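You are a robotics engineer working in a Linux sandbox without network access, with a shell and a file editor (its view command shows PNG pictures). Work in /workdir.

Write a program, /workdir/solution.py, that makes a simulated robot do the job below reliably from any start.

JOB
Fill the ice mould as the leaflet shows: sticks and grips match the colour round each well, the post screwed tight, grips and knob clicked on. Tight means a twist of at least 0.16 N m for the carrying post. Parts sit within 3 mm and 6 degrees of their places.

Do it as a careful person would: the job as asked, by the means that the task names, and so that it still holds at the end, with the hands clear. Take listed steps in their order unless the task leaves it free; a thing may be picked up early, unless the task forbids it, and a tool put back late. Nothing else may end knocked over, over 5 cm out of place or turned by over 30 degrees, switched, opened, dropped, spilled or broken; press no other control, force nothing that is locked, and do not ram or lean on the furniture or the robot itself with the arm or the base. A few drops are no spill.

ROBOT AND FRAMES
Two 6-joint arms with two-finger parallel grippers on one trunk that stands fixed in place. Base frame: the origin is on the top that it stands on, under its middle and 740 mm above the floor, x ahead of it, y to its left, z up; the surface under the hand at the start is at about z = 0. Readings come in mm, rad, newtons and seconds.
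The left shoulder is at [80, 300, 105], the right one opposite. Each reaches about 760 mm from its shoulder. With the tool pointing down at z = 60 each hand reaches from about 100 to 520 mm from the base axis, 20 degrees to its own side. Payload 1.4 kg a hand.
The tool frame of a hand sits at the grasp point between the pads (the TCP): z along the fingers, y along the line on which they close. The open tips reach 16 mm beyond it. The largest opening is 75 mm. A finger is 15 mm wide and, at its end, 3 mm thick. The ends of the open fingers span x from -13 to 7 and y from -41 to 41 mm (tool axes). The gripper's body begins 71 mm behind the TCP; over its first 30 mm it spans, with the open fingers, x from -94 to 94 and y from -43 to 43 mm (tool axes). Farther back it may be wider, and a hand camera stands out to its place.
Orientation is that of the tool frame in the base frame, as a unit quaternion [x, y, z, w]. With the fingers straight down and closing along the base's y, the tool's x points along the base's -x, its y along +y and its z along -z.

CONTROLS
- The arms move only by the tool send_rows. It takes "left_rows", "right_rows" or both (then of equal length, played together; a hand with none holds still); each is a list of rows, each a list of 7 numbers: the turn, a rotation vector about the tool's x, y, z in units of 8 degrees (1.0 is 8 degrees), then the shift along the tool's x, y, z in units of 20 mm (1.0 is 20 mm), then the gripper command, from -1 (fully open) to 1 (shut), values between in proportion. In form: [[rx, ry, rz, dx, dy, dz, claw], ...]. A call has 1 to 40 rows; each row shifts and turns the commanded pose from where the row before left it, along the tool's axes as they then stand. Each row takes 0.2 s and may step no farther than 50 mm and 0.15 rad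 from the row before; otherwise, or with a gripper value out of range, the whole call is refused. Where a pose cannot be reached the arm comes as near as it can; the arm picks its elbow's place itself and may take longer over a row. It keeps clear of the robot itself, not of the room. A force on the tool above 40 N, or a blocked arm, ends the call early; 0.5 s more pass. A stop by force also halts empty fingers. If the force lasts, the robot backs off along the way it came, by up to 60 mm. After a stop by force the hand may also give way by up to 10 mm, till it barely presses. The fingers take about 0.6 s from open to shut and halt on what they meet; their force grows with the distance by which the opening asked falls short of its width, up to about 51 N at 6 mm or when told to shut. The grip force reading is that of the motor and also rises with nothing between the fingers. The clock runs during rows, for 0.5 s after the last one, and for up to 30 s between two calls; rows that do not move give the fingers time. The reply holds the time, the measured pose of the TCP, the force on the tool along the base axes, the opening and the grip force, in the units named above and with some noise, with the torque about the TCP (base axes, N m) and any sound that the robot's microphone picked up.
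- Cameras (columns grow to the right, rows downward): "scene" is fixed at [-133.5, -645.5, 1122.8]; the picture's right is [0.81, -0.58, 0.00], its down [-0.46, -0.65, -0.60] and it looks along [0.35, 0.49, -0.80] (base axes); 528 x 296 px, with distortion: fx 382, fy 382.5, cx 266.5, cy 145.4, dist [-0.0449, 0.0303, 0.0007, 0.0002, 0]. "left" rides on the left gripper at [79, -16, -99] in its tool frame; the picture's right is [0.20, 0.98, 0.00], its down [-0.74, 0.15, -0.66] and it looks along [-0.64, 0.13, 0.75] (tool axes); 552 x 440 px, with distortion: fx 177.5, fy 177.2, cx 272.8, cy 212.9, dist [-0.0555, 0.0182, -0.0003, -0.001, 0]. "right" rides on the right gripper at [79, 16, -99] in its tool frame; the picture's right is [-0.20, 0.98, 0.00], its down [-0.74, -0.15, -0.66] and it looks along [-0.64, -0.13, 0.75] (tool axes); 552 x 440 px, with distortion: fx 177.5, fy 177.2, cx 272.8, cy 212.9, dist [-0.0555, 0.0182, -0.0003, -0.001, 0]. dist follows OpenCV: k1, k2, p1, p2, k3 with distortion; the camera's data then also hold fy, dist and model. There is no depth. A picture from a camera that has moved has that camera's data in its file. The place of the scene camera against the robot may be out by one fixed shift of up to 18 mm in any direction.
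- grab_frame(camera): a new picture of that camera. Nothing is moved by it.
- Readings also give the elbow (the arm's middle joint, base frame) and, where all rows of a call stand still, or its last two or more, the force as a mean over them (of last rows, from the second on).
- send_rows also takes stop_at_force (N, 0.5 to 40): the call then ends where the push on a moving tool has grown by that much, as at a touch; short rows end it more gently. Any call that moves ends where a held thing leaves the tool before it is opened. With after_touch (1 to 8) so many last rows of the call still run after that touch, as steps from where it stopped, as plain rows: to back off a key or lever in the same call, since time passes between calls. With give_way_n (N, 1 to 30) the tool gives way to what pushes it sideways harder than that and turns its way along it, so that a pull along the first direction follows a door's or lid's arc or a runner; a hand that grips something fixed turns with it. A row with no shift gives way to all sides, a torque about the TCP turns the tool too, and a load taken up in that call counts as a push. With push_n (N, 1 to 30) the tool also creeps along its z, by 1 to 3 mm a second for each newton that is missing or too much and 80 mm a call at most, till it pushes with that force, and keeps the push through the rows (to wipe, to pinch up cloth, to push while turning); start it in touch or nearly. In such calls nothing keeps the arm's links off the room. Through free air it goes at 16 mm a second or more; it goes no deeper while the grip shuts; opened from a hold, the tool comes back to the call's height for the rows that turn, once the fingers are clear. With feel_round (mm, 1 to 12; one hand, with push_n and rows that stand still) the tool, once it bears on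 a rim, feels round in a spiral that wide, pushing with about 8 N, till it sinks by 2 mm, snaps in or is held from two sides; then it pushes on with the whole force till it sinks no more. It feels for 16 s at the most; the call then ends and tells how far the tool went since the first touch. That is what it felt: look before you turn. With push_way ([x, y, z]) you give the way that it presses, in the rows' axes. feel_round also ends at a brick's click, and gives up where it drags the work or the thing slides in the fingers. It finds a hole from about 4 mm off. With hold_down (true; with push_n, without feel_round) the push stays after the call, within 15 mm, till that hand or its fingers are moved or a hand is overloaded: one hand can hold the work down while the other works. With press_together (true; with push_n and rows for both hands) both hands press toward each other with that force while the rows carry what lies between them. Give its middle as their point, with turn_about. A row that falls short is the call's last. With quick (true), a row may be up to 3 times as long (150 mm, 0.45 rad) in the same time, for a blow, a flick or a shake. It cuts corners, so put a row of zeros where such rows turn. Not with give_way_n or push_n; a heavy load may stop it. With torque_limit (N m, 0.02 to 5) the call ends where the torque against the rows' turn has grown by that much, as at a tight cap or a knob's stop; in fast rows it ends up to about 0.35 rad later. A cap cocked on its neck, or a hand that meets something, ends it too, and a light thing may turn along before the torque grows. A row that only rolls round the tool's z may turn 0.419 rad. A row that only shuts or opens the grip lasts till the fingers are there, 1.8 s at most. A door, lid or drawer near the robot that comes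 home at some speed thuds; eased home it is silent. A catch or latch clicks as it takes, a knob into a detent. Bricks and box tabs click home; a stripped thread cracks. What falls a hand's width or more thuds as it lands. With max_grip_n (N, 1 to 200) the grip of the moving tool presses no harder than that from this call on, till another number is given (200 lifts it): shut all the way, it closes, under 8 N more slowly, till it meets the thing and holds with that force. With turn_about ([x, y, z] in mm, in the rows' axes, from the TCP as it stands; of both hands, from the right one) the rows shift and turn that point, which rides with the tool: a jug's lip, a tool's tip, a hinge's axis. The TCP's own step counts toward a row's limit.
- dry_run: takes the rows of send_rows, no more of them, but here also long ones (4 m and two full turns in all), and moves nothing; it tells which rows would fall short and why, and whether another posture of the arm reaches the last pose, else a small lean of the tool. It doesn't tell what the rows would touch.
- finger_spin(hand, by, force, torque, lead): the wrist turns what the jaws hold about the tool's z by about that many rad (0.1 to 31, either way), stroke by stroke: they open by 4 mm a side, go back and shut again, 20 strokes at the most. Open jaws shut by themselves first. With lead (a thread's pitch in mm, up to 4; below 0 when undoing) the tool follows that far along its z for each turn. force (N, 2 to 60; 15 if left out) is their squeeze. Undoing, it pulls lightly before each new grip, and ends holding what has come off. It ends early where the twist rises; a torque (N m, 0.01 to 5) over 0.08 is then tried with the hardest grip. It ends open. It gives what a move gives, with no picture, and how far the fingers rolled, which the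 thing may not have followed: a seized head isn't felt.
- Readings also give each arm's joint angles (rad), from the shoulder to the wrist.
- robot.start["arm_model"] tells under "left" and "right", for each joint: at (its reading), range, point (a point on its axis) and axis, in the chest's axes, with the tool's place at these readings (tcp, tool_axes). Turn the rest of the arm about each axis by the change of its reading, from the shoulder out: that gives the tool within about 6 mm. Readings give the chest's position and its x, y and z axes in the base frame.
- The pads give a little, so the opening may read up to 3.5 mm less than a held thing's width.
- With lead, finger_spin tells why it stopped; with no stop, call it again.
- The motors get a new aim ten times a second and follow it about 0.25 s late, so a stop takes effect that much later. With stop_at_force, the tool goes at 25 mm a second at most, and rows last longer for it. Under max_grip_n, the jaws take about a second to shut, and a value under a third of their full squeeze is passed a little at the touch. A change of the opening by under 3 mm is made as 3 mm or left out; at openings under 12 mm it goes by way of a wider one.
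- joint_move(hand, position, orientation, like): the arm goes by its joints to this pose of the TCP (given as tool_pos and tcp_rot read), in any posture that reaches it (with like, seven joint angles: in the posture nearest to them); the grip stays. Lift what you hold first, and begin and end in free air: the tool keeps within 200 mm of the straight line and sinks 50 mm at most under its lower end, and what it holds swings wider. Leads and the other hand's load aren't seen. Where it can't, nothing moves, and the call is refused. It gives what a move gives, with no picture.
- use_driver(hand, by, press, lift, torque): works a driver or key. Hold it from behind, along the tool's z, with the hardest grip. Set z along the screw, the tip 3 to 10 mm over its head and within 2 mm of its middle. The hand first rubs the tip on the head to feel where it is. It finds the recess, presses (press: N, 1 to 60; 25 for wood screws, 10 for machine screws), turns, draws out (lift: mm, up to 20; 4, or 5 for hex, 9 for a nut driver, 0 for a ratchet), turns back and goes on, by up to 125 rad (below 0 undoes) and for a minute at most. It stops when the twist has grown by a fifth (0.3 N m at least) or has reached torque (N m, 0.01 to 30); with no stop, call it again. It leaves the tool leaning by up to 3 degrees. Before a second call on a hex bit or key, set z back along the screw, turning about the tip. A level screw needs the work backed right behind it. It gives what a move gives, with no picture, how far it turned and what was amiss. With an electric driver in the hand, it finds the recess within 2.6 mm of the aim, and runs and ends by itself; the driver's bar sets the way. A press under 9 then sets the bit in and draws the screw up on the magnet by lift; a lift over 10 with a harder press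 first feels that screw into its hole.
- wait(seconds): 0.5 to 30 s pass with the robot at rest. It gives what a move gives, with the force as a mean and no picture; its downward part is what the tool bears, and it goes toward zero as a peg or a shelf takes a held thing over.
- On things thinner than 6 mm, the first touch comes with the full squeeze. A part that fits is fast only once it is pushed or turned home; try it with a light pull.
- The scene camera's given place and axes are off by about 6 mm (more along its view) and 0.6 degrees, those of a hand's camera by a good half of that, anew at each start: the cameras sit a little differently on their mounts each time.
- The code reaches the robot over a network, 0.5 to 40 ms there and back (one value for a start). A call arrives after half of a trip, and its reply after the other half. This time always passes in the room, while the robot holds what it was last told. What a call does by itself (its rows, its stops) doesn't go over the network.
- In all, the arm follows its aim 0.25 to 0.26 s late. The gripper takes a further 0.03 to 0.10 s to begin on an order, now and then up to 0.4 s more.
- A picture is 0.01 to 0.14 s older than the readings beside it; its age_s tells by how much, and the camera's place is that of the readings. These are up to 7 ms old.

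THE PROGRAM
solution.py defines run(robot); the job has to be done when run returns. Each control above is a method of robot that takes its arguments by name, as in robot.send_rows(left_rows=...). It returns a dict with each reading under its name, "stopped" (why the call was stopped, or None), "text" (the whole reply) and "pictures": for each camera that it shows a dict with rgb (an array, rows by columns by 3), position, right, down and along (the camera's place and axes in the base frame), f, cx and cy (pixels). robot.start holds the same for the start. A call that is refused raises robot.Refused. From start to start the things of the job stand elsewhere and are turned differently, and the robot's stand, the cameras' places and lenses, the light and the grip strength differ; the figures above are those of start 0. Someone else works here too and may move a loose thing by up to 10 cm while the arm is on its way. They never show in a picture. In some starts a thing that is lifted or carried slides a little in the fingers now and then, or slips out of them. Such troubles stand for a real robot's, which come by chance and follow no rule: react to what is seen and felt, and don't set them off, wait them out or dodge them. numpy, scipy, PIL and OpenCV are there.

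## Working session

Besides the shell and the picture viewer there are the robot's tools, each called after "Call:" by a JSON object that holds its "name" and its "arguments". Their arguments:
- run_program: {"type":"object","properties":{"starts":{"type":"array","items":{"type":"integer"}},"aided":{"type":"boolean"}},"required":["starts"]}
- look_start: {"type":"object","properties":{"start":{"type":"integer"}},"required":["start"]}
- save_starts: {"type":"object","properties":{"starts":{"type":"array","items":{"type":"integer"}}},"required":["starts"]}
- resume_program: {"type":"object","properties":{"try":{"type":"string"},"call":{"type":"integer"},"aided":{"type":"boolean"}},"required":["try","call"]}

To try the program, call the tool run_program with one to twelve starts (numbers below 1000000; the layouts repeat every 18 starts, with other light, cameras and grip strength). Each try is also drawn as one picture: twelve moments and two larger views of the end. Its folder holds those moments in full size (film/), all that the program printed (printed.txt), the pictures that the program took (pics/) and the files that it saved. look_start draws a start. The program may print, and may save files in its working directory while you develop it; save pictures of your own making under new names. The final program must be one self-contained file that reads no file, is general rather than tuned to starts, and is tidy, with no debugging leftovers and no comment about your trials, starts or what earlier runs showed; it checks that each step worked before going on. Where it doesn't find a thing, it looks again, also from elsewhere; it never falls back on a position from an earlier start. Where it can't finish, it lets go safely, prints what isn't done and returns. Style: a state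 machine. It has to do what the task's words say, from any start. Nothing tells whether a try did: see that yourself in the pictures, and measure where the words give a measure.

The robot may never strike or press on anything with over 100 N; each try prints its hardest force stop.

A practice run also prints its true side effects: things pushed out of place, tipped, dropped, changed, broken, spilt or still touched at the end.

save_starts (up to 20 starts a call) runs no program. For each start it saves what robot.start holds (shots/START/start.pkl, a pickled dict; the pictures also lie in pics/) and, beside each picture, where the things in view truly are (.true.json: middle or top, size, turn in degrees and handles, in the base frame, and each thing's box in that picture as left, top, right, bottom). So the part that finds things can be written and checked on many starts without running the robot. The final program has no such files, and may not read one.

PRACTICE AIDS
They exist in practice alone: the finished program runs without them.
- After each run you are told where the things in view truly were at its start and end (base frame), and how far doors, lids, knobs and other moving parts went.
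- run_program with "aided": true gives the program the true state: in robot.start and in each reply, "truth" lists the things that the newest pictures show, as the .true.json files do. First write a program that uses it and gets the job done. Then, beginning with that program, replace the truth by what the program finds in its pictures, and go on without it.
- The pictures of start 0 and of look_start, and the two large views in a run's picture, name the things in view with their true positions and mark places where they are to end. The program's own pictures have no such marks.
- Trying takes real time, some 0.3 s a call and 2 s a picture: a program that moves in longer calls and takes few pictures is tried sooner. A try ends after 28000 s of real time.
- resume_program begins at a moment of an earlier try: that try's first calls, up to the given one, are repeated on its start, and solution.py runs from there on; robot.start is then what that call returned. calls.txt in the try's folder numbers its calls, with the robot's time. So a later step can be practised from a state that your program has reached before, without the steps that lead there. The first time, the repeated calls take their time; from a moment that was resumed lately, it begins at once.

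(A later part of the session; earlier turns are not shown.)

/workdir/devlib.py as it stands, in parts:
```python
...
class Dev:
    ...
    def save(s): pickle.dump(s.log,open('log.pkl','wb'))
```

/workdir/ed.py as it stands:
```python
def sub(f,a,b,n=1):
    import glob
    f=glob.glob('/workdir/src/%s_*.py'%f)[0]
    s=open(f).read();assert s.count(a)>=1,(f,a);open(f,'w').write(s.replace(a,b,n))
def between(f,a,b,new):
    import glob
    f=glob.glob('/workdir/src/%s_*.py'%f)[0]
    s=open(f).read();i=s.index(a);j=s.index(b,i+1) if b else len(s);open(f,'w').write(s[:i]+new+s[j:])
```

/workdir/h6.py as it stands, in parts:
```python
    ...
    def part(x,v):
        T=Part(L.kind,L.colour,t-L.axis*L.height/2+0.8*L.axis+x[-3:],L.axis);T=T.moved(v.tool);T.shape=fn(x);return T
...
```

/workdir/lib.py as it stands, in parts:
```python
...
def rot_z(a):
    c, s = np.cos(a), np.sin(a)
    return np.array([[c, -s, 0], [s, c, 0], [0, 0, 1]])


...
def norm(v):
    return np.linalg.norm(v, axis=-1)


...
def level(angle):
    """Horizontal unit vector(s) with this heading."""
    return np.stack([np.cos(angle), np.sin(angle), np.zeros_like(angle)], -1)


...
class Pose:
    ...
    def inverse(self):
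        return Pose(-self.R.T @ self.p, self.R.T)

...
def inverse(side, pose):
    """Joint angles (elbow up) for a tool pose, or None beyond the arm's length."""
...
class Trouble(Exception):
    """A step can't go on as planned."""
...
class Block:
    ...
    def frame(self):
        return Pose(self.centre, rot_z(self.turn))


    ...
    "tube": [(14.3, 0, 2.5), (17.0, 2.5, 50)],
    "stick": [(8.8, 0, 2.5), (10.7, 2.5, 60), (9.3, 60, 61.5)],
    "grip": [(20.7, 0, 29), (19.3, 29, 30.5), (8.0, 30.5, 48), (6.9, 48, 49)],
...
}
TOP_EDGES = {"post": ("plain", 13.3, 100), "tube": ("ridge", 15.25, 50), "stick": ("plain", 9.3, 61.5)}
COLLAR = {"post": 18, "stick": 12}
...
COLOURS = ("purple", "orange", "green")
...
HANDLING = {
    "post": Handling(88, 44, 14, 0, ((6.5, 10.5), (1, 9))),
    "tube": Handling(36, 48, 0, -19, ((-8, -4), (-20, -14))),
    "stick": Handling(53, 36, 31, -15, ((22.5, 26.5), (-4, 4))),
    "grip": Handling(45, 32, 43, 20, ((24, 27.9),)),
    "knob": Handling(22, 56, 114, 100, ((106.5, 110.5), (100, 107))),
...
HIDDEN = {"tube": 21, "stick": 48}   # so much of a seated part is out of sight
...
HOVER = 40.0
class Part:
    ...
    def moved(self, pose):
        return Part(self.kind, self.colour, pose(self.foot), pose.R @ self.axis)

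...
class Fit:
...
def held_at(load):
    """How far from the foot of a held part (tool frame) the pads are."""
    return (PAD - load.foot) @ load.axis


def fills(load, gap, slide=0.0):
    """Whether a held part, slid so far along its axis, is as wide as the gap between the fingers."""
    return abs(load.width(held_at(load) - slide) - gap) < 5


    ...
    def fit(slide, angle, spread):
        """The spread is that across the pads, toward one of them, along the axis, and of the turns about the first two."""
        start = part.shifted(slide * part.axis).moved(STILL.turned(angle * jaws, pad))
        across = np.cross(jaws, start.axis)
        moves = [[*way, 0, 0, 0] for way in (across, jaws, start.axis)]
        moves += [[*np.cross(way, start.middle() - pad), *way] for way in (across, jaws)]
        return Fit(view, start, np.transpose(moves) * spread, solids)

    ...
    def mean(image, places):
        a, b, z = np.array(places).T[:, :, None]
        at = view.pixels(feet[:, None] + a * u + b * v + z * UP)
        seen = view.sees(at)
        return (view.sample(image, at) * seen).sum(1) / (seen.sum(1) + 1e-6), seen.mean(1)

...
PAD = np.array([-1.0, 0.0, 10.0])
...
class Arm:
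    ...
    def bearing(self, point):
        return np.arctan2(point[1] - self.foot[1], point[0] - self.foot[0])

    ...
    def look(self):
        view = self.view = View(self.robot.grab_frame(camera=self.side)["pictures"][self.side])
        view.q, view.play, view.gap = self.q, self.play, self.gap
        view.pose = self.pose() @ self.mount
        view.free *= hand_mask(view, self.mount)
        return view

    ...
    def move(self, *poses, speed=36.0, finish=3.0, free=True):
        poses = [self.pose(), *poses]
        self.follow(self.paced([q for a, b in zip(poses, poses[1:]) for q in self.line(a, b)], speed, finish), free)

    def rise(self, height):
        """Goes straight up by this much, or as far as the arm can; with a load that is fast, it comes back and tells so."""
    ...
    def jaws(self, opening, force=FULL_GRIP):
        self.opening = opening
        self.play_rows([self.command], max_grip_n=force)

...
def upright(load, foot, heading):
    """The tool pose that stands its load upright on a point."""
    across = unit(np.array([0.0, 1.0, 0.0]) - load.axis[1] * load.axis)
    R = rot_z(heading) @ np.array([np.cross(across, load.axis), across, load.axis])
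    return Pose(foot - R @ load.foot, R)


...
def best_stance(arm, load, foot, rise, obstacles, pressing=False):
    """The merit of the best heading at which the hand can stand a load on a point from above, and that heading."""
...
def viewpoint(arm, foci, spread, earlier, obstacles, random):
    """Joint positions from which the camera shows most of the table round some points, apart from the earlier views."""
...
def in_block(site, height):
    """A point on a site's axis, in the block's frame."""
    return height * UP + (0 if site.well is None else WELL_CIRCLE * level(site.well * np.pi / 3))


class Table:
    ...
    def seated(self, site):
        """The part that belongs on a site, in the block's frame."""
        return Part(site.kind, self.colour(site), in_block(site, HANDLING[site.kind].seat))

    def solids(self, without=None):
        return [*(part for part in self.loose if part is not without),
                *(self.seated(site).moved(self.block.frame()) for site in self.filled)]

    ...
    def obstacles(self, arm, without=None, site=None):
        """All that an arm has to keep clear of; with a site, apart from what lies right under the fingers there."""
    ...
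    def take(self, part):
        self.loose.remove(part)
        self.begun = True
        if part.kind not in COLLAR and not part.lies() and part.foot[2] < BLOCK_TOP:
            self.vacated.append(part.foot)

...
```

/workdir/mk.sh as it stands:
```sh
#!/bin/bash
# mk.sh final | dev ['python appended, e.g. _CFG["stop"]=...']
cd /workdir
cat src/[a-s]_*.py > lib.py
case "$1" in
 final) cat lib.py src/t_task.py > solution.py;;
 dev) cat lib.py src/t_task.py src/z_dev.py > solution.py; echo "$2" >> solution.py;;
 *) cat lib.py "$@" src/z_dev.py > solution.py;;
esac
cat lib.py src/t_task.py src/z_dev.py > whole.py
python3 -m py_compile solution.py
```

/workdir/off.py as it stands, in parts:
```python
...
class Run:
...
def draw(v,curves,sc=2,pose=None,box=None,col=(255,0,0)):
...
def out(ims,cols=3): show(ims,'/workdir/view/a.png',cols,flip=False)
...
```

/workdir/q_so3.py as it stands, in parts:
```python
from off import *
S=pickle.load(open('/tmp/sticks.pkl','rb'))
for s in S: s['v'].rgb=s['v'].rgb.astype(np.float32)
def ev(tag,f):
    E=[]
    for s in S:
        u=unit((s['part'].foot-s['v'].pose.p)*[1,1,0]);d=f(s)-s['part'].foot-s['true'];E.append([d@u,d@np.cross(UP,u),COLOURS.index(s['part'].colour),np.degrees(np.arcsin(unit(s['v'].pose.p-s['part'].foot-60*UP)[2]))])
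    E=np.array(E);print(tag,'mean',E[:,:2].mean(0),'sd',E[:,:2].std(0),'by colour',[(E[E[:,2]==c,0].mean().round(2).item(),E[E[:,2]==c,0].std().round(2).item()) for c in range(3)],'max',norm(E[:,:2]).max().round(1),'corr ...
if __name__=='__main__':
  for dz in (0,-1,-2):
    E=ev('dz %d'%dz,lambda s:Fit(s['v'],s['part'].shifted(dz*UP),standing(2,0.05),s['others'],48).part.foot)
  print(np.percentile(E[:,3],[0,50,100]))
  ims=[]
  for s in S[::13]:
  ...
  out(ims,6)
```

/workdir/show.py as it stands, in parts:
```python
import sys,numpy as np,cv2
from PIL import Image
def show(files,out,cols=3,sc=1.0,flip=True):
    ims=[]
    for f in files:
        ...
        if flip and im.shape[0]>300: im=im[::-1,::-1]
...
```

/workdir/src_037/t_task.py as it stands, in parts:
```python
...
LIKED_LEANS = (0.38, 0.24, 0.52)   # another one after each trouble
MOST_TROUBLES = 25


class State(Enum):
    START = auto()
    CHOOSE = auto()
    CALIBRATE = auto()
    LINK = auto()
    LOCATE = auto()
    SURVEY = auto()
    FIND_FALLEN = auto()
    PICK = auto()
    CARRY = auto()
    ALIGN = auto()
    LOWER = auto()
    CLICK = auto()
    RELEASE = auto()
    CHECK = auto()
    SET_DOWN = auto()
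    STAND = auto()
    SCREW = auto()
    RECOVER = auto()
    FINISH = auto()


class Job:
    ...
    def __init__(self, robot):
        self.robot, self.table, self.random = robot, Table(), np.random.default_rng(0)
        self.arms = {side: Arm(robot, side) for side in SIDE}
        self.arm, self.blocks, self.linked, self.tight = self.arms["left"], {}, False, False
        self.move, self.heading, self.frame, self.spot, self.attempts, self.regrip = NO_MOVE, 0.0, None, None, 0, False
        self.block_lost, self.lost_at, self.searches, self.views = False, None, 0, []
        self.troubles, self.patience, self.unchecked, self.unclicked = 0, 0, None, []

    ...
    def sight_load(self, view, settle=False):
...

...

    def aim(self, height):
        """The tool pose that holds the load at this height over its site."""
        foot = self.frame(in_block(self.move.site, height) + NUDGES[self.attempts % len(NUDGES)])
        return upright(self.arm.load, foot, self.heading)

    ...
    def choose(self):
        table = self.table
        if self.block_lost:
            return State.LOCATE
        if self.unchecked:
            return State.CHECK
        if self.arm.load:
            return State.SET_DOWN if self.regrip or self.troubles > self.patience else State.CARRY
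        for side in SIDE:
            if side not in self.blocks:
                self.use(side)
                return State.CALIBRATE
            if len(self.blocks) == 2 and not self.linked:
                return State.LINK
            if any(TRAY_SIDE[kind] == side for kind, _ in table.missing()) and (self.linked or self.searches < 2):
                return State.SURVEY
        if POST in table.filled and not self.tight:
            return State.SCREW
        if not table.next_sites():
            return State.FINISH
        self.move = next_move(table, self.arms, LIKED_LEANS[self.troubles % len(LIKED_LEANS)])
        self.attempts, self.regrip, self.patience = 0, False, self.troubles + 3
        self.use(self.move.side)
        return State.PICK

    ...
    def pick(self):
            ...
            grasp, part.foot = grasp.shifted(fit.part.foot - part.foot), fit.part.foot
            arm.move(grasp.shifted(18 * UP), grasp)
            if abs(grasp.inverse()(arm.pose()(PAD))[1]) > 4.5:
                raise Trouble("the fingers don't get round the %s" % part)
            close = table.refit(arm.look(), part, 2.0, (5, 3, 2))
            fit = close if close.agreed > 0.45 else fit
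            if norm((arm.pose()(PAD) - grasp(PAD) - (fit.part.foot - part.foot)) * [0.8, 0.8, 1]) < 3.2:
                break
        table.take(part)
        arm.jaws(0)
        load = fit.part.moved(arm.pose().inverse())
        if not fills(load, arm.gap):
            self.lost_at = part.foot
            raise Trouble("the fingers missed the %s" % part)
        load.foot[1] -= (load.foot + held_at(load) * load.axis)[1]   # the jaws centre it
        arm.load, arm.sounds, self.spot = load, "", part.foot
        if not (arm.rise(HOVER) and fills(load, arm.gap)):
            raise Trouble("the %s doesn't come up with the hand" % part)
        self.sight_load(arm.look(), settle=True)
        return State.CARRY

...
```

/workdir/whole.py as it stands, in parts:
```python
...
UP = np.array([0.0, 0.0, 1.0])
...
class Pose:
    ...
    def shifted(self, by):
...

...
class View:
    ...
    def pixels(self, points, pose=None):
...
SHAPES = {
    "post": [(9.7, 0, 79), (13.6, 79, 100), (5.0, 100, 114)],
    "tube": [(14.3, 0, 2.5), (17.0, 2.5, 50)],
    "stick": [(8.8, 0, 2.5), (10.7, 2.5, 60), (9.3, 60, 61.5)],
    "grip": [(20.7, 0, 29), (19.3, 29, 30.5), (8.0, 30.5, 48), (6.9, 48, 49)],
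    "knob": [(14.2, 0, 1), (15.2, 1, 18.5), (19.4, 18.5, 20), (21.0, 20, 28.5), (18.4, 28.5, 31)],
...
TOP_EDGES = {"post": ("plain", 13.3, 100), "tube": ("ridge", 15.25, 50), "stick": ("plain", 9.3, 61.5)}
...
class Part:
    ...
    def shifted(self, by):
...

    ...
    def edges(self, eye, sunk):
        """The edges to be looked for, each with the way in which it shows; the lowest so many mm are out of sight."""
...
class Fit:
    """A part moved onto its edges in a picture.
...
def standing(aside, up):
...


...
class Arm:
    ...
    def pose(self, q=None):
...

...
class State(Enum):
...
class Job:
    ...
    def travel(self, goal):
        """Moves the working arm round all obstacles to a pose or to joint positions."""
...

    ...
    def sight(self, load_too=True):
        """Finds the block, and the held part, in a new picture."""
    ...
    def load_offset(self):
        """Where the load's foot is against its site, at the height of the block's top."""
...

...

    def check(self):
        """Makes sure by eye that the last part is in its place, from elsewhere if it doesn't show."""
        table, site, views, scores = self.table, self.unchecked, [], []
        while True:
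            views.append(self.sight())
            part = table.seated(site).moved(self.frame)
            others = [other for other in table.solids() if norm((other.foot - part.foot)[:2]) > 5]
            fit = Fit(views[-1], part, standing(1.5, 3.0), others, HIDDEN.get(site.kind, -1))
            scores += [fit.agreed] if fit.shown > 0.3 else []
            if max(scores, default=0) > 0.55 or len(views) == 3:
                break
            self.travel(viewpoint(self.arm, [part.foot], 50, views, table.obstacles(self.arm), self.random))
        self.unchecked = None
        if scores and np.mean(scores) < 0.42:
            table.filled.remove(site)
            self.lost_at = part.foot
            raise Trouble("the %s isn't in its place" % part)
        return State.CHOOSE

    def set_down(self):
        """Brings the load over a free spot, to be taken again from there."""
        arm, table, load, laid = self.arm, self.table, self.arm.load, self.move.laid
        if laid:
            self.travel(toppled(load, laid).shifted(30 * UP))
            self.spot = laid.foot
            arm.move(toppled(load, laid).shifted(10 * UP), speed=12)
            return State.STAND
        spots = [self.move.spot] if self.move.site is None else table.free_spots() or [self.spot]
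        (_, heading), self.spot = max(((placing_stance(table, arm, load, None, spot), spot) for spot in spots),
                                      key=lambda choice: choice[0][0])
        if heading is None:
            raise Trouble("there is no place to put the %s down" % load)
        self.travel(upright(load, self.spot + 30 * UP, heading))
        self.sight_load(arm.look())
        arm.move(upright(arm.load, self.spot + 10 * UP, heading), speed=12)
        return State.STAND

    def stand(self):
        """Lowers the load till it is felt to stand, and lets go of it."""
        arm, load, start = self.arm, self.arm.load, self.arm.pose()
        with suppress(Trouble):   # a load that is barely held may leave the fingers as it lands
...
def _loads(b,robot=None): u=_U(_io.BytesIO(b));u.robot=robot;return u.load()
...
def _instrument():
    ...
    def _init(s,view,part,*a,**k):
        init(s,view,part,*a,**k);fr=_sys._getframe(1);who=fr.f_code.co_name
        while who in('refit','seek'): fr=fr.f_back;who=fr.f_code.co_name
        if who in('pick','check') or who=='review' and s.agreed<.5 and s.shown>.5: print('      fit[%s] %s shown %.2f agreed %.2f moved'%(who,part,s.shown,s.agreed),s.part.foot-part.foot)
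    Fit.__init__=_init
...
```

```bash
cd /workdir && export OMP_NUM_THREADS=1 && python - <<'E'
from off import *
R=Run('022_start40')
for n in (1,max(R.calls)):
  print([(t['name'],t['centre']) for t in R.calls[n][2]['truth']])
E
```

```text
[('freezer block', [371.0, -97.0, 22.0]), ('mould tube', [266.0, 254.0, 29.0]), ('cucumber stick', [389.0, 94.0, 34.0]), ('carrot stick', [401.0, 243.0, 34.0]), ('mould tube', [255.0, 104.0, 29.0]), ('beetroot stick', [455.0, 164.0, 34.0]), ('mould tube', [326.0, 249.0, 29.0]), ('cucumber stick', [461.0, 239.0, 34.0]), ('mould tube', [320.0, 174.0, 29.0]), ('carrot stick', [449.0, 89.0, 34.0]), ('mould tube', [314.0, 100.0, 29.0]), ('beetroot stick', [395.0, 169.0, 34.0]), ('carrying post', [439.0, -337.0, 61.0]), ('carrying knob', [435.0, -432.0, 20.0]), ('green grip', [317.0, -382.0, 29.0]), ('orange grip', [254.0, -455.0, 29.0])]
[('freezer block', [318.0, -102.0, 22.0]), ('mould tube', [311.0, -165.0, 35.0]), ('cucumber stick', [309.0, -165.0, 44.0]), ('mould tube', [376.0, -76.0, 35.0]), ('carrot stick', [371.0, -141.0, 44.0]), ('mould tube', [370.0, -140.0, 35.0]), ('beetroot stick', [258.0, -129.0, 44.0]), ('mould tube', [259.0, -128.0, 35.0]), ('cucumber stick', [324.0, -40.0, 44.0]), ('mould tube', [324.0, -39.0, 35.0]), ('carrot stick', [265.0, -64.0, 44.0]), ('mould tube', [266.0, -65.0, 35.0]), ('beetroot stick', [376.0, -76.0, 44.0]), ('carrying post', [318.0, -102.0, 85.0]), ('carrying knob', [318.0, -102.0, 144.0]), ('green grip', [311.0, -165.0, 76.0])]
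```

```bash
cd /workdir && export OMP_NUM_THREADS=1 && cat > q_end.py <<'E'
"""q_end.py RUNPREFIX..: true stick offsets from the well, when the last stick is in and at the end"""
from off import *
import os
rows=[]
def offs(T):
    b=[t for t in T if 'block' in t['name']][0];W=np.array(b['centre'][:2])+64*level(np.radians(b['yaw']+120)+np.arange(6)*np.pi/3)[:,:2]
    near=lambda k,w:min((t for t in T if k in t['name']),key=lambda t:norm(np.array(t['centre'][:2])-w))
    S,U=(np.array([near(k,w)['centre'][:2]-w for w in W]) for k in('stick','tube'))
    ok=norm(U)<5;d=np.clip(U[ok].mean(0),-.5,.5)*.7
    return np.column_stack([S-d,U-d,[near('stick',w)['tilt'] for w in W]])
for d in sorted(sum((glob.glob('runs/%s*'%p) for p in sys.argv[1:]),[])):
    R=Run(os.path.basename(d));n1=None
    for s in R.states:
        if s['state']=='PICK':
            m=whole._loads(s['job']).move
            if m.part.kind=='grip': n1=s['n'];break
    if n1 is None: continue
    a,e=offs(R.calls[n1][2]['truth']),offs(R.calls[max(R.calls)][2]['truth'])
    rows+=[r for r in np.hstack([a,e]) if norm(r[:4])<9 and norm(r[5:9])<9]
x=np.array(rows);print(len(x))
for k,l in((0,'stick first'),(2,'tube first'),(5,'stick end'),(7,'tube end')): print(l,'sd',x[:,k:k+2].std(0),np.percentile(norm(x[:,k:k+2]),[50,75,90,97,100]),'over 2.7:',(norm(x[:,k:k+2])>2.7).sum())
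for k,l in((0,'first'),(5,'end')): print(l,'stick-tube',sorted(Counter(norm(x[:,k:k+2]-x[:,k+2:k+4]).round(1).tolist()).items()))
print('tilts',Counter(x[:,4].tolist()),Counter(x[:,9].tolist()))
print('corr',[np.corrcoef(x[:,k],x[:,5+k])[0,1].round(2) for k in(0,1)],'change sd',(x[:,5:7]-x[:,:2]).std(0))
m=norm(x[:,:2])<1.3;print('well centred first',m.sum(),'end',np.percentile(norm(x[m,5:7]),[50,75,90,97,100]))
E
python q_end.py 020 021 022
```

```text
144
stick first sd [1.43 1.35] [1.69 2.35 3.12 3.71 4.05] over 2.7: 24
tube first sd [0.48 0.47] [0.62 0.82 1.04 1.29 1.51] over 2.7: 0
stick end sd [1.32 1.26] [1.55 2.28 2.8  3.06 3.92] over 2.7: 18
tube end sd [0.52 0.49] [0.65 0.81 1.04 1.19 2.16] over 2.7: 0
first stick-tube [(0.0, 15), (1.0, 45), (1.4, 25), (2.0, 11), (2.2, 28), (2.8, 9), (3.0, 7), (3.2, 3), (3.6, 1)]
end stick-tube [(0.0, 20), (1.0, 40), (1.4, 24), (2.0, 17), (2.2, 24), (2.8, 9), (3.0, 3), (3.2, 7)]
tilts Counter({0.0: 144}) Counter({0.0: 142, 3.0: 1, 1.0: 1})
corr [np.float64(0.66), np.float64(0.76)] change sd [1.13 0.9 ]
well centred first 56 end [0.94 1.54 2.14 3.21 3.92]
```

```bash
cd /workdir && export OMP_NUM_THREADS=1 && cat >> q_end.py <<'E'
np.save('/tmp/end.npy',x)
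E
python q_end.py 020 021 022 >/dev/null; python - <<'E'
import numpy as np
from collections import Counter
x=np.load('/tmp/end.npy');r=np.random.default_rng(0)
for k in (0,5):
  d=np.round(x[:,k:k+2]-x[:,k+2:k+4]).astype(int);obs=Counter(tuple(sorted(abs(v))) for v in d.tolist().__iter__().__class__ and d)
  print(sorted(obs.items()))
  for R in (2.0,2.25,2.5,2.75,3.0,3.25,3.5):
    best=[]
    for s in (1.1,1.3,1.5,1.7,1.9):
      z=r.normal(size=(400000,2))*s;n=np.linalg.norm(z,axis=1,keepdims=True);z*=np.minimum(1,R/n);u=r.random(z.shape)
      q=np.sort(abs(np.round(z+u)-np.round(u)).astype(int),1);c=np.bincount(q[:,0]*10+q[:,1],minlength=100)/len(q)
      best.append((round(sum(m*np.log(c[a*10+b]+1e-6) for (a,b),m in obs.items()),1),s))
    print(R,max(best))
E
```

```text
[((np.int64(0), np.int64(0)), 15), ((np.int64(0), np.int64(1)), 45), ((np.int64(0), np.int64(2)), 11), ((np.int64(0), np.int64(3)), 7), ((np.int64(1), np.int64(1)), 25), ((np.int64(1), np.int64(2)), 28), ((np.int64(1), np.int64(3)), 3), ((np.int64(2), np.int64(2)), 9), ((np.int64(2), np.int64(3)), 1)]
2.0 (np.float64(-383.7), 1.1)
2.25 (np.float64(-285.9), 1.3)
2.5 (np.float64(-272.9), 1.3)
2.75 (np.float64(-271.4), 1.3)
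3.0 (np.float64(-272.1), 1.3)
3.25 (np.float64(-273.8), 1.3)
3.5 (np.float64(-274.8), 1.3)
[((np.int64(0), np.int64(0)), 20), ((np.int64(0), np.int64(1)), 40), ((np.int64(0), np.int64(2)), 17), ((np.int64(0), np.int64(3)), 3), ((np.int64(1), np.int64(1)), 24), ((np.int64(1), np.int64(2)), 24), ((np.int64(1), np.int64(3)), 7), ((np.int64(2), np.int64(2)), 9)]
2.0 (np.float64(-378.5), 1.1)
2.25 (np.float64(-283.8), 1.3)
2.5 (np.float64(-276.0), 1.3)
2.75 (np.float64(-275.2), 1.3)
3.0 (np.float64(-276.4), 1.3)
3.25 (np.float64(-277.9), 1.1)
3.5 (np.float64(-278.6), 1.1)
```

```bash
cd /workdir && export OMP_NUM_THREADS=1 && ./mk.sh dev '_CFG["stop"]=lambda j,s:j.robot.t>1600 or j.troubles>12' && cat > q_rel.py <<'E'
from off import *
import os
rows={}
for d in sorted(sum((glob.glob('runs/%s*'%p) for p in sys.argv[2:]),[])):
    R=Run(os.path.basename(d));st=R.states
    for i,s in enumerate(st[:-1]):
        if s['state']!='LOWER': continue
        j=whole._loads(s['job']);a=j.arm
        if a.load.kind!=sys.argv[1]: continue
        M=rot_z(-a.bearing(j.frame(in_block(j.move.site,0))))@j.frame.R
        o0=M@j.load_offset();n=min(k for k in R.looks if k>s['n']);v=whole._loads(R.looks[n])
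        o1=M@(j.frame.inverse()(v['tool'](a.load.foot))-in_block(j.move.site,0))
        j2=whole._loads(st[i+1]['job']);o2=M@j2.load_offset() if j2.arm.load else o1*np.nan
        rows.setdefault(st[i+1]['state'],[]).append([*o0,*o1,*o2,st[i+1]['n']-s['n'],j.attempts,j.heading-a.bearing(j.frame(in_block(j.move.site,0)))])
for k,x in rows.items():
    x=np.array(x);print(k,len(x),'calls',sorted(Counter(x[:,9]).items()))
    for c,l in((0,'aligned'),(3,'step0'),(6,'end')): print('  ',l,'mean',np.nanmean(x[:,c:c+3],0),'sd',np.nanstd(x[:,c:c+3],0),'r',np.nanpercentile(norm(x[:,c:c+2]),[50,90,100]))
    print('  corr step0/end',[np.corrcoef(x[:,3+c],x[:,6+c])[0,1].round(2) for c in(0,1)],'aligned/step0',[np.corrcoef(x[:,c],x[:,3+c])[0,1].round(2) for c in(0,1)])
pickle.dump(rows,open('/tmp/rel.pkl','wb'))
E
python q_rel.py stick 037 024 2>&1 | sed 's/np.float64//g'; python q_rel.py grip 037 024 2>&1| sed 's/np.float64//g'; grep -h ROCK runs/037*/log.txt | sort | uniq -c
```

```text
RELEASE 138 calls [((3.0), 138)]
   aligned mean [-0.28 -0.11 36.54] sd [0.66 0.65 1.76] r [0.89 1.37 2.04]
   step0 mean [ 0.2  -0.05 22.31] sd [0.79 0.66 1.08] r [0.82 1.65 2.49]
   end mean [ 0.16 -0.09 -4.08] sd [0.83 0.67 1.35] r [0.88 1.67 2.78]
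  corr step0/end [(0.39), (-0.01)] aligned/step0 [(0.01), (0.13)]
CLICK 138 calls [((2.0), 64), ((4.0), 74)]
   aligned mean [-0.29  0.11 48.87] sd [0.73 0.58 1.39] r [0.86 1.48 1.89]
   step0 mean [ 0.62  0.07 27.47] sd [1.07 0.51 2.76] r [0.92 2.07 4.11]
   end mean [ 0.56 -0.09 24.41] sd [0.62 0.65 1.19] r [0.85 1.61 2.87]
  corr step0/end [(0.18), (0.3)] aligned/step0 [(0.02), (0.07)]
ALIGN 10 calls [((3.0), 1), ((5.0), 9)]
   aligned mean [-0.41 -0.06 48.73] sd [0.68 0.45 1.21] r [0.86 1.26 1.4 ]
   step0 mean [ 1.34 -0.1  29.9 ] sd [2.68 0.38 0.62] r [0.99 5.29 7.62]
   end mean [ 2.03  0.05 56.62] sd [2.42 0.92 1.11] r [1.25 5.24 7.97]
  corr step0/end [(0.86), (0.51)] aligned/step0 [(-0.01), (-0.4)]
     46       ROCK grip
     28       ROCK tube
```

```bash
cd /workdir && export OMP_NUM_THREADS=1 && ls -la /tmp/sticks.pkl && cat > q_so4.py <<'E'
from q_so3 import *
import whole
base=whole.SHAPES['stick']
for tag,shape,top in (('now',base,('plain',9.3,61.5)),
   ('r10.3',[(8.8,0,2.5),(10.7,2.5,60),(10.3,60,61)],('plain',10.3,61)),
   ('r11 flat',[(8.8,0,2.5),(11,2.5,60.5)],('plain',11,60.5)),
   ('r10.7 flat',[(8.8,0,2.5),(10.7,2.5,60.5)],('plain',10.7,60.5)),
   ('no top',base,None),('no top flat',[(8.8,0,2.5),(10.7,2.5,60.5)],None),('no top flat 11.2',[(8.8,0,2.5),(11.2,2.5,60)],None)):
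    whole.SHAPES['stick']=shape
    if top: whole.TOP_EDGES['stick']=top
    else: whole.TOP_EDGES.pop('stick',None)
    for sunk in (48,):
      A=[]
      def f(s):
        p=Part('stick',s['part'].colour,s['part'].foot-0.7*UP);F=Fit(s['v'],p,standing(2,0.05),s['others'],sunk);A.append(F.agreed);return F.part.foot
      ev(tag,f);print('     agreed',np.percentile(A,[0,10,50]))
E
python q_so4.py
```

```text
-rw-r--r-- 1 agent agent 350448871 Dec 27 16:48 /tmp/sticks.pkl
now mean [ 0.13 -0.16] sd [0.73 0.58] by colour [(0.06, 0.63), (0.53, 0.79), (-0.26, 0.52)] max 3.1 corr elev 0.30
     agreed [0.   0.65 0.77]
r10.3 mean [ 0.12 -0.13] sd [0.65 0.6 ] by colour [(0.08, 0.58), (-0.08, 0.75), (0.44, 0.49)] max 3.1 corr elev 0.03
     agreed [0.   0.65 0.87]
r11 flat mean [ 0.46 -0.1 ] sd [0.77 0.71] by colour [(0.26, 0.58), (0.29, 0.74), (1.01, 0.83)] max 3.1 corr elev -0.18
     agreed [0.   0.54 0.85]
r10.7 flat mean [ 0.46 -0.11] sd [0.69 0.65] by colour [(0.3, 0.58), (0.31, 0.74), (0.92, 0.6)] max 3.1 corr elev -0.15
     agreed [0.   0.65 0.86]
no top mean [ 0.85 -0.14] sd [1.43 0.57] by colour [(0.72, 0.78), (0.71, 0.79), (1.21, 2.45)] max 5.1 corr elev -0.11
     agreed [0.   0.72 1.  ]
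no top flat mean [ 0.64 -0.14] sd [1.1  0.57] by colour [(0.31, 0.71), (0.38, 0.81), (1.5, 1.44)] max 4.1 corr elev -0.14
     agreed [0.   0.75 1.  ]
no top flat 11.2 mean [ 1.04 -0.18] sd [1.11 0.6 ] by colour [(0.75, 0.78), (0.71, 0.78), (1.92, 1.42)] max 4.6 corr elev -0.27
     agreed [0.   0.75 1.  ]
```

```bash
cd /workdir && export OMP_NUM_THREADS=1 && cat > q_so4.py <<'E'
from q_so3 import *
import whole
base=whole.SHAPES['stick']
for tag,shape,top in (('now',base,('plain',9.3,61.5)),('r10',[(8.8,0,2.5),(10.7,2.5,60),(10,60,61)],('plain',10,61)),
   ('r10.3',[(8.8,0,2.5),(10.7,2.5,60),(10.3,60,61)],('plain',10.3,61))):
    whole.SHAPES['stick']=shape;whole.TOP_EDGES['stick']=top
    for sunk,sp in ((48,1.5),(48,2.5),(42,2)):
      A=[]
      def f(s):
        p=Part('stick',s['part'].colour,s['part'].foot-0.7*UP);F=Fit(s['v'],p,standing(sp,0.05),s['others'],sunk);A.append([F.agreed,F.shown]);return F.part.foot
      so=sys.stdout;sys.stdout=None;E=ev(tag,f);sys.stdout=so;A=np.array(A);m=A[:,0]>0.5
      print(tag,sunk,sp,m.sum(),'mean',E[m,:2].mean(0),'sd',E[m,:2].std(0),'by colour',[E[m&(E[:,2]==c),0].mean().round(2).item() for c in range(3)],'max',norm(E[m,:2]).max().round(1))
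print(A[~m].T)
ims=[]
for s in [s for s,k in zip(S,m) if not k][:12]:
    f=Fit(s['v'],s['part'].shifted(-UP),standing(2,0.05),s['others'],48);ims.append(draw(s['v'],[e[1][0] for e in f.part.edges(s['v'].pose.p,48)],sc=3,box=(*s['v'].pixels(s['part'].foot+55*UP),90,90)))
out(ims,6)
E
python q_so4.py
```

```text
now 48 1.5 138 mean [ 0.13 -0.13] sd [0.68 0.53] by colour [0.07, 0.56, -0.26] max 1.9
now 48 2.5 138 mean [ 0.11 -0.13] sd [0.68 0.53] by colour [0.05, 0.52, -0.26] max 1.9
now 42 2 138 mean [ 0.2  -0.12] sd [0.71 0.53] by colour [0.14, 0.71, -0.25] max 1.9
r10 48 1.5 138 mean [ 0.21 -0.11] sd [0.57 0.53] by colour [0.24, 0.0, 0.38] max 1.8
r10 48 2.5 138 mean [ 0.2  -0.12] sd [0.58 0.53] by colour [0.23, -0.02, 0.39] max 1.8
r10 42 2 138 mean [ 0.23 -0.11] sd [0.58 0.52] by colour [0.25, 0.05, 0.41] max 1.8
r10.3 48 1.5 138 mean [ 0.12 -0.1 ] sd [0.58 0.55] by colour [0.1, -0.13, 0.43] max 1.7
r10.3 48 2.5 138 mean [ 0.11 -0.11] sd [0.59 0.55] by colour [0.08, -0.15, 0.44] max 1.7
r10.3 42 2 138 mean [ 0.13 -0.11] sd [0.58 0.56] by colour [0.1, -0.12, 0.45] max 1.7
[[0. 0. 0. 0. 0. 0.]
 [0. 0. 0. 0. 0. 0.]]
```

```bash
cd /workdir && export OMP_NUM_THREADS=1 && cat > q_grip.py <<'E'
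from off import *
import os
rows=[]
for d in sorted(sum((glob.glob('runs/%s*'%p) for p in sys.argv[2:]),[])):
    R=Run(os.path.basename(d));st=R.states
    for i,s in enumerate(st[:-2]):
        if s['state']!='LOWER': continue
        j=whole._loads(s['job']);a=j.arm
        if a.load.kind!=sys.argv[1] or j.attempts: continue
        M=rot_z(-j.heading)@j.frame.R
        o0=M@j.load_offset();n=min(k for k in R.looks if k>s['n']);v=whole._loads(R.looks[n])
        o1=M@(j.frame.inverse()(v['tool'](a.load.foot))-in_block(j.move.site,0))
        j2=whole._loads(st[i+1]['job']);o2=M@j2.load_offset() if j2.arm.load else o1*np.nan
        j3=whole._loads(st[i+2]['job']);o3=M@j3.load_offset() if j3.arm.load and st[i+2]['state']=='RELEASE' else o1*np.nan
        rows.append([*o0,*o1,*o2,*o3,st[i+1]['n']-s['n'],st[i+1]['state']=='ALIGN',np.arctan2(a.load.axis[0],-a.load.axis[2]),COLOURS.index(a.load.colour or 'green'),a.side=='left',j.heading-a.bearing(j.frame(in_block(j.move.site,0))),held_at(a.load)])
x=np.array(rows);np.save('/tmp/grip.npy',x)
k=x[:,12]==x[:,12].min()
for l,m in (('first try',k),('rocked',~k&(x[:,13]==0)),('again',x[:,13]==1)):
    print(l,m.sum())
    for c,t in((0,'aligned'),(3,'step0'),(6,'end'),(9,'clicked')): print('   ',t,np.nanmean(x[m,c:c+3],0),np.nanstd(x[m,c:c+3],0))
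m=x[:,13]==0
for c in range(3): print(COLOURS[c],x[m&(x[:,15]==c),6:8].mean(0),'first try',k[x[:,15]==c].mean().round(2))
print('lean',np.percentile(x[:,14],[0,10,50,90,100]),np.corrcoef(x[m,14],x[m,6])[0,1],'left',x[:,16].mean(),'held',np.percentile(x[:,18],[0,10,50,90,100]))
for lo in np.arange(-2,2.5,.5): m=(x[:,3]>=lo)&(x[:,3]<lo+.5);print(lo,m.sum(),k[m].sum(),end=' | ')
print()
for lo in np.arange(-1.5,1.5,.5): m=(x[:,4]>=lo)&(x[:,4]<lo+.5);print(lo,m.sum(),k[m].sum(),end=' | ')
E
python q_grip.py grip 037 024 023 2>&1 | grep -v -i warn
```

```text
  for c,t in((0,'aligned'),(3,'step0'),(6,'end'),(9,'clicked')): print('   ',t,np.nanmean(x[m,c:c+3],0),np.nanstd(x[m,c:c+3],0))
  var = nanvar(a, axis=axis, dtype=dtype, out=out, ddof=ddof,
first try 103
    aligned [-0.24  0.18 48.75] [0.69 0.57 1.47]
    step0 [ 0.42  0.05 24.72] [0.56 0.54 1.25]
    end [ 0.55  0.19 24.96] [0.62 0.43 1.3 ]
    clicked [ 0.33 -0.07 21.82] [0.68 1.03 0.79]
rocked 97
    aligned [-0.41  0.07 48.69] [0.63 0.59 1.23]
    step0 [ 0.71  0.04 29.8 ] [1.24 0.56 0.9 ]
    end [ 0.58 -0.33 23.83] [0.63 0.64 0.66]
    clicked [ 0.77  0.3  21.89] [0.54 1.05 0.58]
again 10
    aligned [-0.5  -0.02 48.37] [0.59 0.48 0.93]
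    step0 [ 1.15 -0.07 30.09] [2.75 0.39 0.65]
    end [ 1.99  0.12 56.99] [2.45 0.89 0.82]
    clicked [nan nan nan] [nan nan nan]
purple [ 0.58 -0.19] first try 0.46
orange [0.47 0.01] first try 0.5
green [ 0.65 -0.01] first try 0.51
lean [-0.46 -0.38 -0.38 -0.24 -0.21] -0.07934474293290407 left 0.0 held [42.01 42.87 43.74 44.69 46.03]
-2.0 4 0 | -1.5 6 0 | -1.0 16 5 | -0.5 28 18 | 0.0 49 40 | 0.5 46 25 | 1.0 30 11 | 1.5 18 4 | 2.0 3 0 | 
-1.5 5 3 | -1.0 20 11 | -0.5 70 32 | 0.0 75 36 | 0.5 33 18 | 1.0 6 3 | 
```

```bash
cd /workdir && export OMP_NUM_THREADS=1 && cat ed.py && python - <<'E'
from ed import *
sub('c','"stick": [(8.8, 0, 2.5), (10.7, 2.5, 60), (9.3, 60, 61.5)]','"stick": [(8.8, 0, 2.5), (10.7, 2.5, 59.3), (10.0, 59.3, 60.3)]')
sub('c','"stick": ("plain", 9.3, 61.5)','"stick": ("plain", 10.0, 60.3)')
sub('t','''    CHECK = auto()
''','''    CHECK = auto()
    CENTRE = auto()
''')
sub('t','''MOST_TROUBLES = 25
''','''TOP_GRASP = 57.0          # height of the pads on a stick that stands in its tube
MOST_TROUBLES = 25
''')
sub('t','''self.troubles, self.patience, self.unchecked, self.unclicked = 0, 0, None, []''','''self.troubles, self.patience, self.resets, self.unchecked, self.unclicked = 0, 0, 0, None, []''')
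sub('t','''self.attempts, self.regrip, self.patience = 0, False, self.troubles + 3''','''self.attempts, self.resets, self.regrip, self.patience = 0, 0, False, self.troubles + 3''')
sub('t','''    def aim(self, height):''','''    def fit_seated(self, site, spread):
        """Fits the part on a site to the newest picture."""
        part = self.table.seated(site).moved(self.frame)
        others = [other for other in self.table.solids() if norm((other.foot - part.foot)[:2]) > 5]
        return Fit(self.arm.view, part, spread, others, HIDDEN.get(site.kind, -1))

    def clasp(self, part):
        """Shuts the fingers on a part, which becomes the arm's load."""
        arm = self.arm
        arm.jaws(0)
        load = part.moved(arm.pose().inverse())
        if not fills(load, arm.gap):
            raise Trouble("the fingers missed the %s" % part)
        load.foot[1] -= (load.foot + held_at(load) * load.axis)[1]   # the jaws centre it
        arm.load, arm.sounds = load, ""

    def aim(self, height):''')
between('t','''        table.take(part)
        arm.jaws(0)''','''        self.sight_load(arm.look(), settle=True)''','''        table.take(part)
        self.spot = self.lost_at = part.foot
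        self.clasp(fit.part)
        self.lost_at = None
        if not (arm.rise(HOVER) and fills(arm.load, arm.gap)):
            raise Trouble("the %s doesn't come up with the hand" % part)
''')
E
sed -n '/def pick/,/def carry/p' src/t_task.py | tail -16
```

```text
def sub(f,a,b,n=1):
    import glob
    f=glob.glob('/workdir/src/%s_*.py'%f)[0]
    s=open(f).read();assert s.count(a)>=1,(f,a);open(f,'w').write(s.replace(a,b,n))
def between(f,a,b,new):
    import glob
    f=glob.glob('/workdir/src/%s_*.py'%f)[0]
    s=open(f).read();i=s.index(a);j=s.index(b,i+1) if b else len(s);open(f,'w').write(s[:i]+new+s[j:])
            if abs(grasp.inverse()(arm.pose()(PAD))[1]) > 4.5:
                raise Trouble("the fingers don't get round the %s" % part)
            close = table.refit(arm.look(), part, 2.0, (5, 3, 2))
            fit = close if close.agreed > 0.45 else fit
            if norm((arm.pose()(PAD) - grasp(PAD) - (fit.part.foot - part.foot)) * [0.8, 0.8, 1]) < 3.2:
                break
        table.take(part)
        self.spot = self.lost_at = part.foot
        self.clasp(fit.part)
        self.lost_at = None
        if not (arm.rise(HOVER) and fills(arm.load, arm.gap)):
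            raise Trouble("the %s doesn't come up with the hand" % part)
        self.sight_load(arm.look(), settle=True)
        return State.CARRY

    def carry(self):
```

```bash
cd /workdir && export OMP_NUM_THREADS=1 && python - <<'E'
from ed import *
between('t','''    def clasp(self, part):''','''    def aim(self, height):''','''    def clasp(self, part):
        """Shuts the fingers on a part, and tells whether they have got it."""
        arm = self.arm
        arm.jaws(0)
        load = part.moved(arm.pose().inverse())
        if fills(load, arm.gap):
            load.foot[1] -= (load.foot + held_at(load) * load.axis)[1]   # the jaws centre it
            arm.load, arm.sounds = load, ""
        return arm.load is not None

''')
sub('t','''        self.spot = self.lost_at = part.foot
        self.clasp(fit.part)
        self.lost_at = None
''','''        if not self.clasp(fit.part):
            self.lost_at = part.foot
            raise Trouble("the fingers missed the %s" % part)
        self.spot = part.foot
''')
between('t','''    def check(self):''','''    def set_down(self):''','''    def check(self):
        """Makes sure by eye that the last part is in its place, from elsewhere if it doesn't show."""
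        table, site, views, scores = self.table, self.unchecked, [], []
        while True:
            views.append(self.sight())
            fit = self.fit_seated(site, standing(1.5, 3.0))
            scores += [fit.agreed] if fit.shown > 0.3 else []
            if max(scores, default=0) > 0.55 or len(views) == 3:
                break
            self.travel(viewpoint(self.arm, [fit.part.foot], 50, views, table.obstacles(self.arm), self.random))
        self.unchecked = None
        if scores and np.mean(scores) < 0.42:
            table.filled.remove(site)
            self.lost_at = fit.part.foot
            raise Trouble("the %s isn't in its place" % fit.part)
        return State.CENTRE if site.kind == "stick" else State.CHOOSE

    def centre(self):
        """A stick has play in its tube: one that stands too far to one side is taken by its top and set in again."""
        arm, table, site, axis = self.arm, self.table, self.move.site, self.move.grasp.R[2]
        fit = self.fit_seated(site, standing(2.0, 0.05))
        stick = fit.part.moved(self.frame.inverse())
        if fit.agreed < 0.55 or norm(stick.foot - table.seated(site).foot) < 1.5 + 0.3 * self.resets:
            return State.CHOOSE
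        load = Part(stick.kind, stick.colour, PAD - TOP_GRASP * axis, axis)
        _, self.heading = best_stance(arm, load, fit.part.foot, HOVER + 20, table.obstacles(arm, site=site))
        if self.heading is None:
            return State.CHOOSE
        self.unchecked, self.attempts, self.resets = site, 0, self.resets + 1
        self.travel(upright(load, fit.part.foot + HOVER * UP, self.heading))
        self.sight()
        grasp = upright(load, self.frame(stick.foot), self.heading)
        arm.move(grasp.shifted(18 * UP), grasp)
        if norm(arm.pose()(PAD) - grasp(PAD)) > 3.2:
            arm.rise(HOVER)
            return State.CHECK
        if not self.clasp(stick.moved(self.frame)):
            raise Trouble("the fingers missed the %s" % stick)
        table.filled.remove(site)
        self.unchecked = None
        return State.ALIGN if arm.rise(HOVER + 20) else State.RELEASE

''')
sub('z',"if who in('pick','check') or","if who=='fit_seated': fr=fr.f_back;who=fr.f_code.co_name\n        if who in('pick','check','centre') or")
E
./mk.sh dev '_CFG["stop"]=lambda j,s:j.robot.t>1600 or j.troubles>12'; sed -n 1,200p mock.py | head -70; time python mock.py 1 2>&1 | tail -5
```

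```text
"""kinematic mock: true layout, no vision"""
import sys,json,glob,pickle,time,numpy as np
src=open('/workdir/lib.py').read()+open('/workdir/src/t_task.py').read()
S={'__name__':'sol'};exec(compile(src,'solution.py','exec'),S);globals().update({k:v for k,v in S.items() if not k.startswith('__')})
np.set_printoptions(precision=2,suppress=True,linewidth=200)
def layout(s,shift=(0,0)):
    T={}
    for f in glob.glob(f'/workdir/shots/{s}/pics/*.true.json'):
        for t in json.load(open(f))['things']: T[(t['name'],tuple(t['centre']))]=t
    T=list(T.values());b=[t for t in T if 'block' in t['name']][0];B=Block(b['centre'][0]+shift[0],b['centre'][1]+shift[1],np.radians(b['yaw']+120))
    P=[]
    for t in T:
        n=t['name'].split()
        if n[1] in('stick','post','knob'): P.append(Part(n[1],{'cucumber':'green','carrot':'orange','beetroot':'purple'}.get(n[0]),[*t['centre'][:2],4]))
    st=[t for t in T if 'stick' in t['name']][0];R=rot_z(np.radians(st['yaw']+90))
    P+=[Part('tube',None,p.foot+R@[-135,0,0]) for p in P if p.kind=='stick']
    po=[t for t in T if 'post' in t['name']][0];R=rot_z(np.radians(po['yaw']+90));kn=[p for p in P if p.kind=='knob'][0];d=unit(np.array([*po['centre'][:2],4])-kn.foot);e=np.cross(d,UP)
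    g=[t for t in T if t['name']=='green grip'][0];g=np.array([*g['centre'][:2],4.])
    for (i,j),c in zip([(0,0),(0,1),(0,-1),(-1,0),(-1,1),(-1,-1)],['green','orange','purple','green','purple','orange']): P.append(Part('grip',c,g+60*i*e+75*j*d))
    return B,P
def body_room(h,p):
    o=[]
    for c,r in (((91,-19*SIDE[h],-82),72),((-1,41,-10),73),((-1,-41,-10),73),((0,59,-55),70),((0,-59,-55),70)):
        for y in (300,-300):
            Q=p(np.array(c,float))-[65,y,0];o.append(np.hypot(norm(Q[:2]),max(Q[2]-99,0))-r)
    return min(o)
class Robot:
    class Refused(Exception): pass
    def __init__(s,n):
        s.start=pickle.load(open(f'/workdir/shots/{n}/start.pkl','rb'));s.t=0;s.calls=0;s.pics=0
        s.q={h:np.delete(np.array(s.start[h+'_joint angles']),2) for h in SIDE};s.cmd={};s.gap={h:75. for h in SIDE};s.tz=0;s.width=0;s.trace=[]
    def reply(s):
        r=dict(stopped=None,text='')
        for h in SIDE: r.update({h+'_joint angles':np.insert(s.q[h],2,0),h+'_tool_pos':forward(h,s.q[h]).p,h+'_finger_gap':s.gap[h],h+'_contact_force':[0,0,0],h+'_torque':[0,0,s.tz]})
        return r
    def send_rows(s,left_rows=None,right_rows=None,**kw):
        h='left' if left_rows else 'right';rows=left_rows or right_rows;assert len(rows)<=40
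        for r in rows:
            assert norm(np.array(r[3:6]))*20<=50 and np.radians(8)*norm(np.array(r[:3]))<=.15,r
            s.cmd[h]=s.cmd[h]@Pose(np.array(r[3:6])*20,rot(np.radians(8)*np.array(r[:3])));c=inverse(h,s.cmd[h])
            if body_room(h,s.cmd[h])<0: print('   BODY',h,s.cmd[h].p,round(body_room(h,s.cmd[h])))
            s.q[h]=np.clip(s.q[h],c-lag(h,c,1),c-lag(h,c,-1));s.gap[h]=(1-r[6])*37.5 or s.width
        s.t+=.2*len(rows)+.5+(.5 if kw else 0);s.calls+=1
        return s.reply()
    def dry_run(s,**kw):
        h='left' if 'left_rows' in kw else 'right';p=s.cmd[h];s.dry=getattr(s,'dry',0)+1
        bad=[]
        for k,r in enumerate(kw[h+'_rows']):
            p=p@Pose(np.array(r[3:6])*20,rot(np.radians(8)*np.array(r[:3])))
            if body_room(h,p)<0: bad.append(str(k+1))
        return dict(text='would fall short: row '+', '.join(bad) if bad else '')
    def joint_move(s,hand,position,orientation,like): s.t+=.7;s.cmd[hand]=Pose(position,Rotation.from_quat(orientation).as_matrix());return s.reply()
    def grab_frame(s,camera): s.pics+=1;return dict(pictures=s.start['pictures'])
def play(n,shift=(0,0),verbose=False):
    B,P=layout(n,shift);R=Robot(n);job=Job(R);log=[];cpu={}
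    for h,a in job.arms.items(): R.cmd[h]=a.command
    vis=[];MARG=Counter()
    def rt(arm,goal,ob,rnd):
        t=time.process_time();r=_route(arm,goal,ob,rnd);t=time.process_time()-t
        if t>.7: MARG['%s%s'%(state.name,job.move.site and job.move.site.kind)]+=round(t,1)
        return r
    S['route']=rt
    def rings(view,block,solids=(),*a):
        o=np.tile(level(np.arange(60)*np.pi/30),(6,1));pts=np.repeat(block.well(np.arange(6)),60,0)+RING_RADIUS*o
        if job.move.site and job.arm.load: vis.append((int(view.shows(pts,view.pixels(pts),solids,2.).sum()),job.move.site))
        return B.frame()
    S['fit_rings']=rings;S['find_block']=lambda *a:B.frame();S['fit_fingers']=lambda *a:None
    S['ring_colours']=lambda *a:np.tile(np.eye(3),(2,1));S["fit_load"]=lambda v,t,l,*a,**k:l
    class F:
        def __init__(s,v,p,*a,**k): s.part,s.shown,s.agreed=Part(p.kind,p.colour,p.foot,p.axis),1,1
The mould is filled.
1 (0, 0) sim 681 cpu 6 calls 262 pics 163 dry 197 margins {} minvis [(98, 'stick', 5), (104, 'stick', 5)] 
    poRNone:18/21 tuL5:16/13 tuL4:17/13 tuL0:11/1 tuL3:16/25 tuL1:17/25 tuL2:18/25 stL5:18/21 stL4:18/21 stL0:18/21 stL3:18/21 stL1:18/21 stL2:18/21 grR0:17/17 grR1:17/21 grR5:16/9 grR2:17/21 grR4:17/21 grR3:17/21 knRNone:17/21
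{'START': [0.0, 6.8], 'CHOOSE': [1.0, 15.2], 'CALIBRATE': [0.6, 58.2], 'SURVEY': [0.6, 19.4], 'LINK': [0.0, 0.0], 'PICK': [1.6, 185.8], 'CARRY': [1.2, 97.6], 'ALIGN': [0.3, 28.6], 'LOWER': [0.2, 51.0], 'RELEASE': [0.1, 54.2], 'CHECK': [0.1, 0.0], 'SCREW': [0.4, 137.8], 'CENTRE': [0.0, 0.0], 'CLICK': [0.0, 18.2], 'FINISH': [0.0, 7.9]}
real	0m6.613s
user	0m6.363s
sys	0m0.192s
```

```bash
cd /workdir && export OMP_NUM_THREADS=1 && python - <<'E'
from ed import *
sub('t','''        self.unchecked, self.attempts, self.resets = site, 0, self.resets + 1
''','''        arm.opening, self.unchecked, self.attempts, self.resets = HANDLING["stick"].opening, site, 0, self.resets + 1
''')
E
./mk.sh dev '_CFG["stop"]=lambda j,s:j.robot.t>1600 or j.troubles>12'; grep -c truth src/[a-t]_*.py
```

```text
src/a_geom.py:0
src/b_vision.py:0
src/c_parts.py:0
src/d_hand.py:0
src/e_arm.py:0
src/f_plan.py:0
src/g_table.py:0
src/t_task.py:0
```

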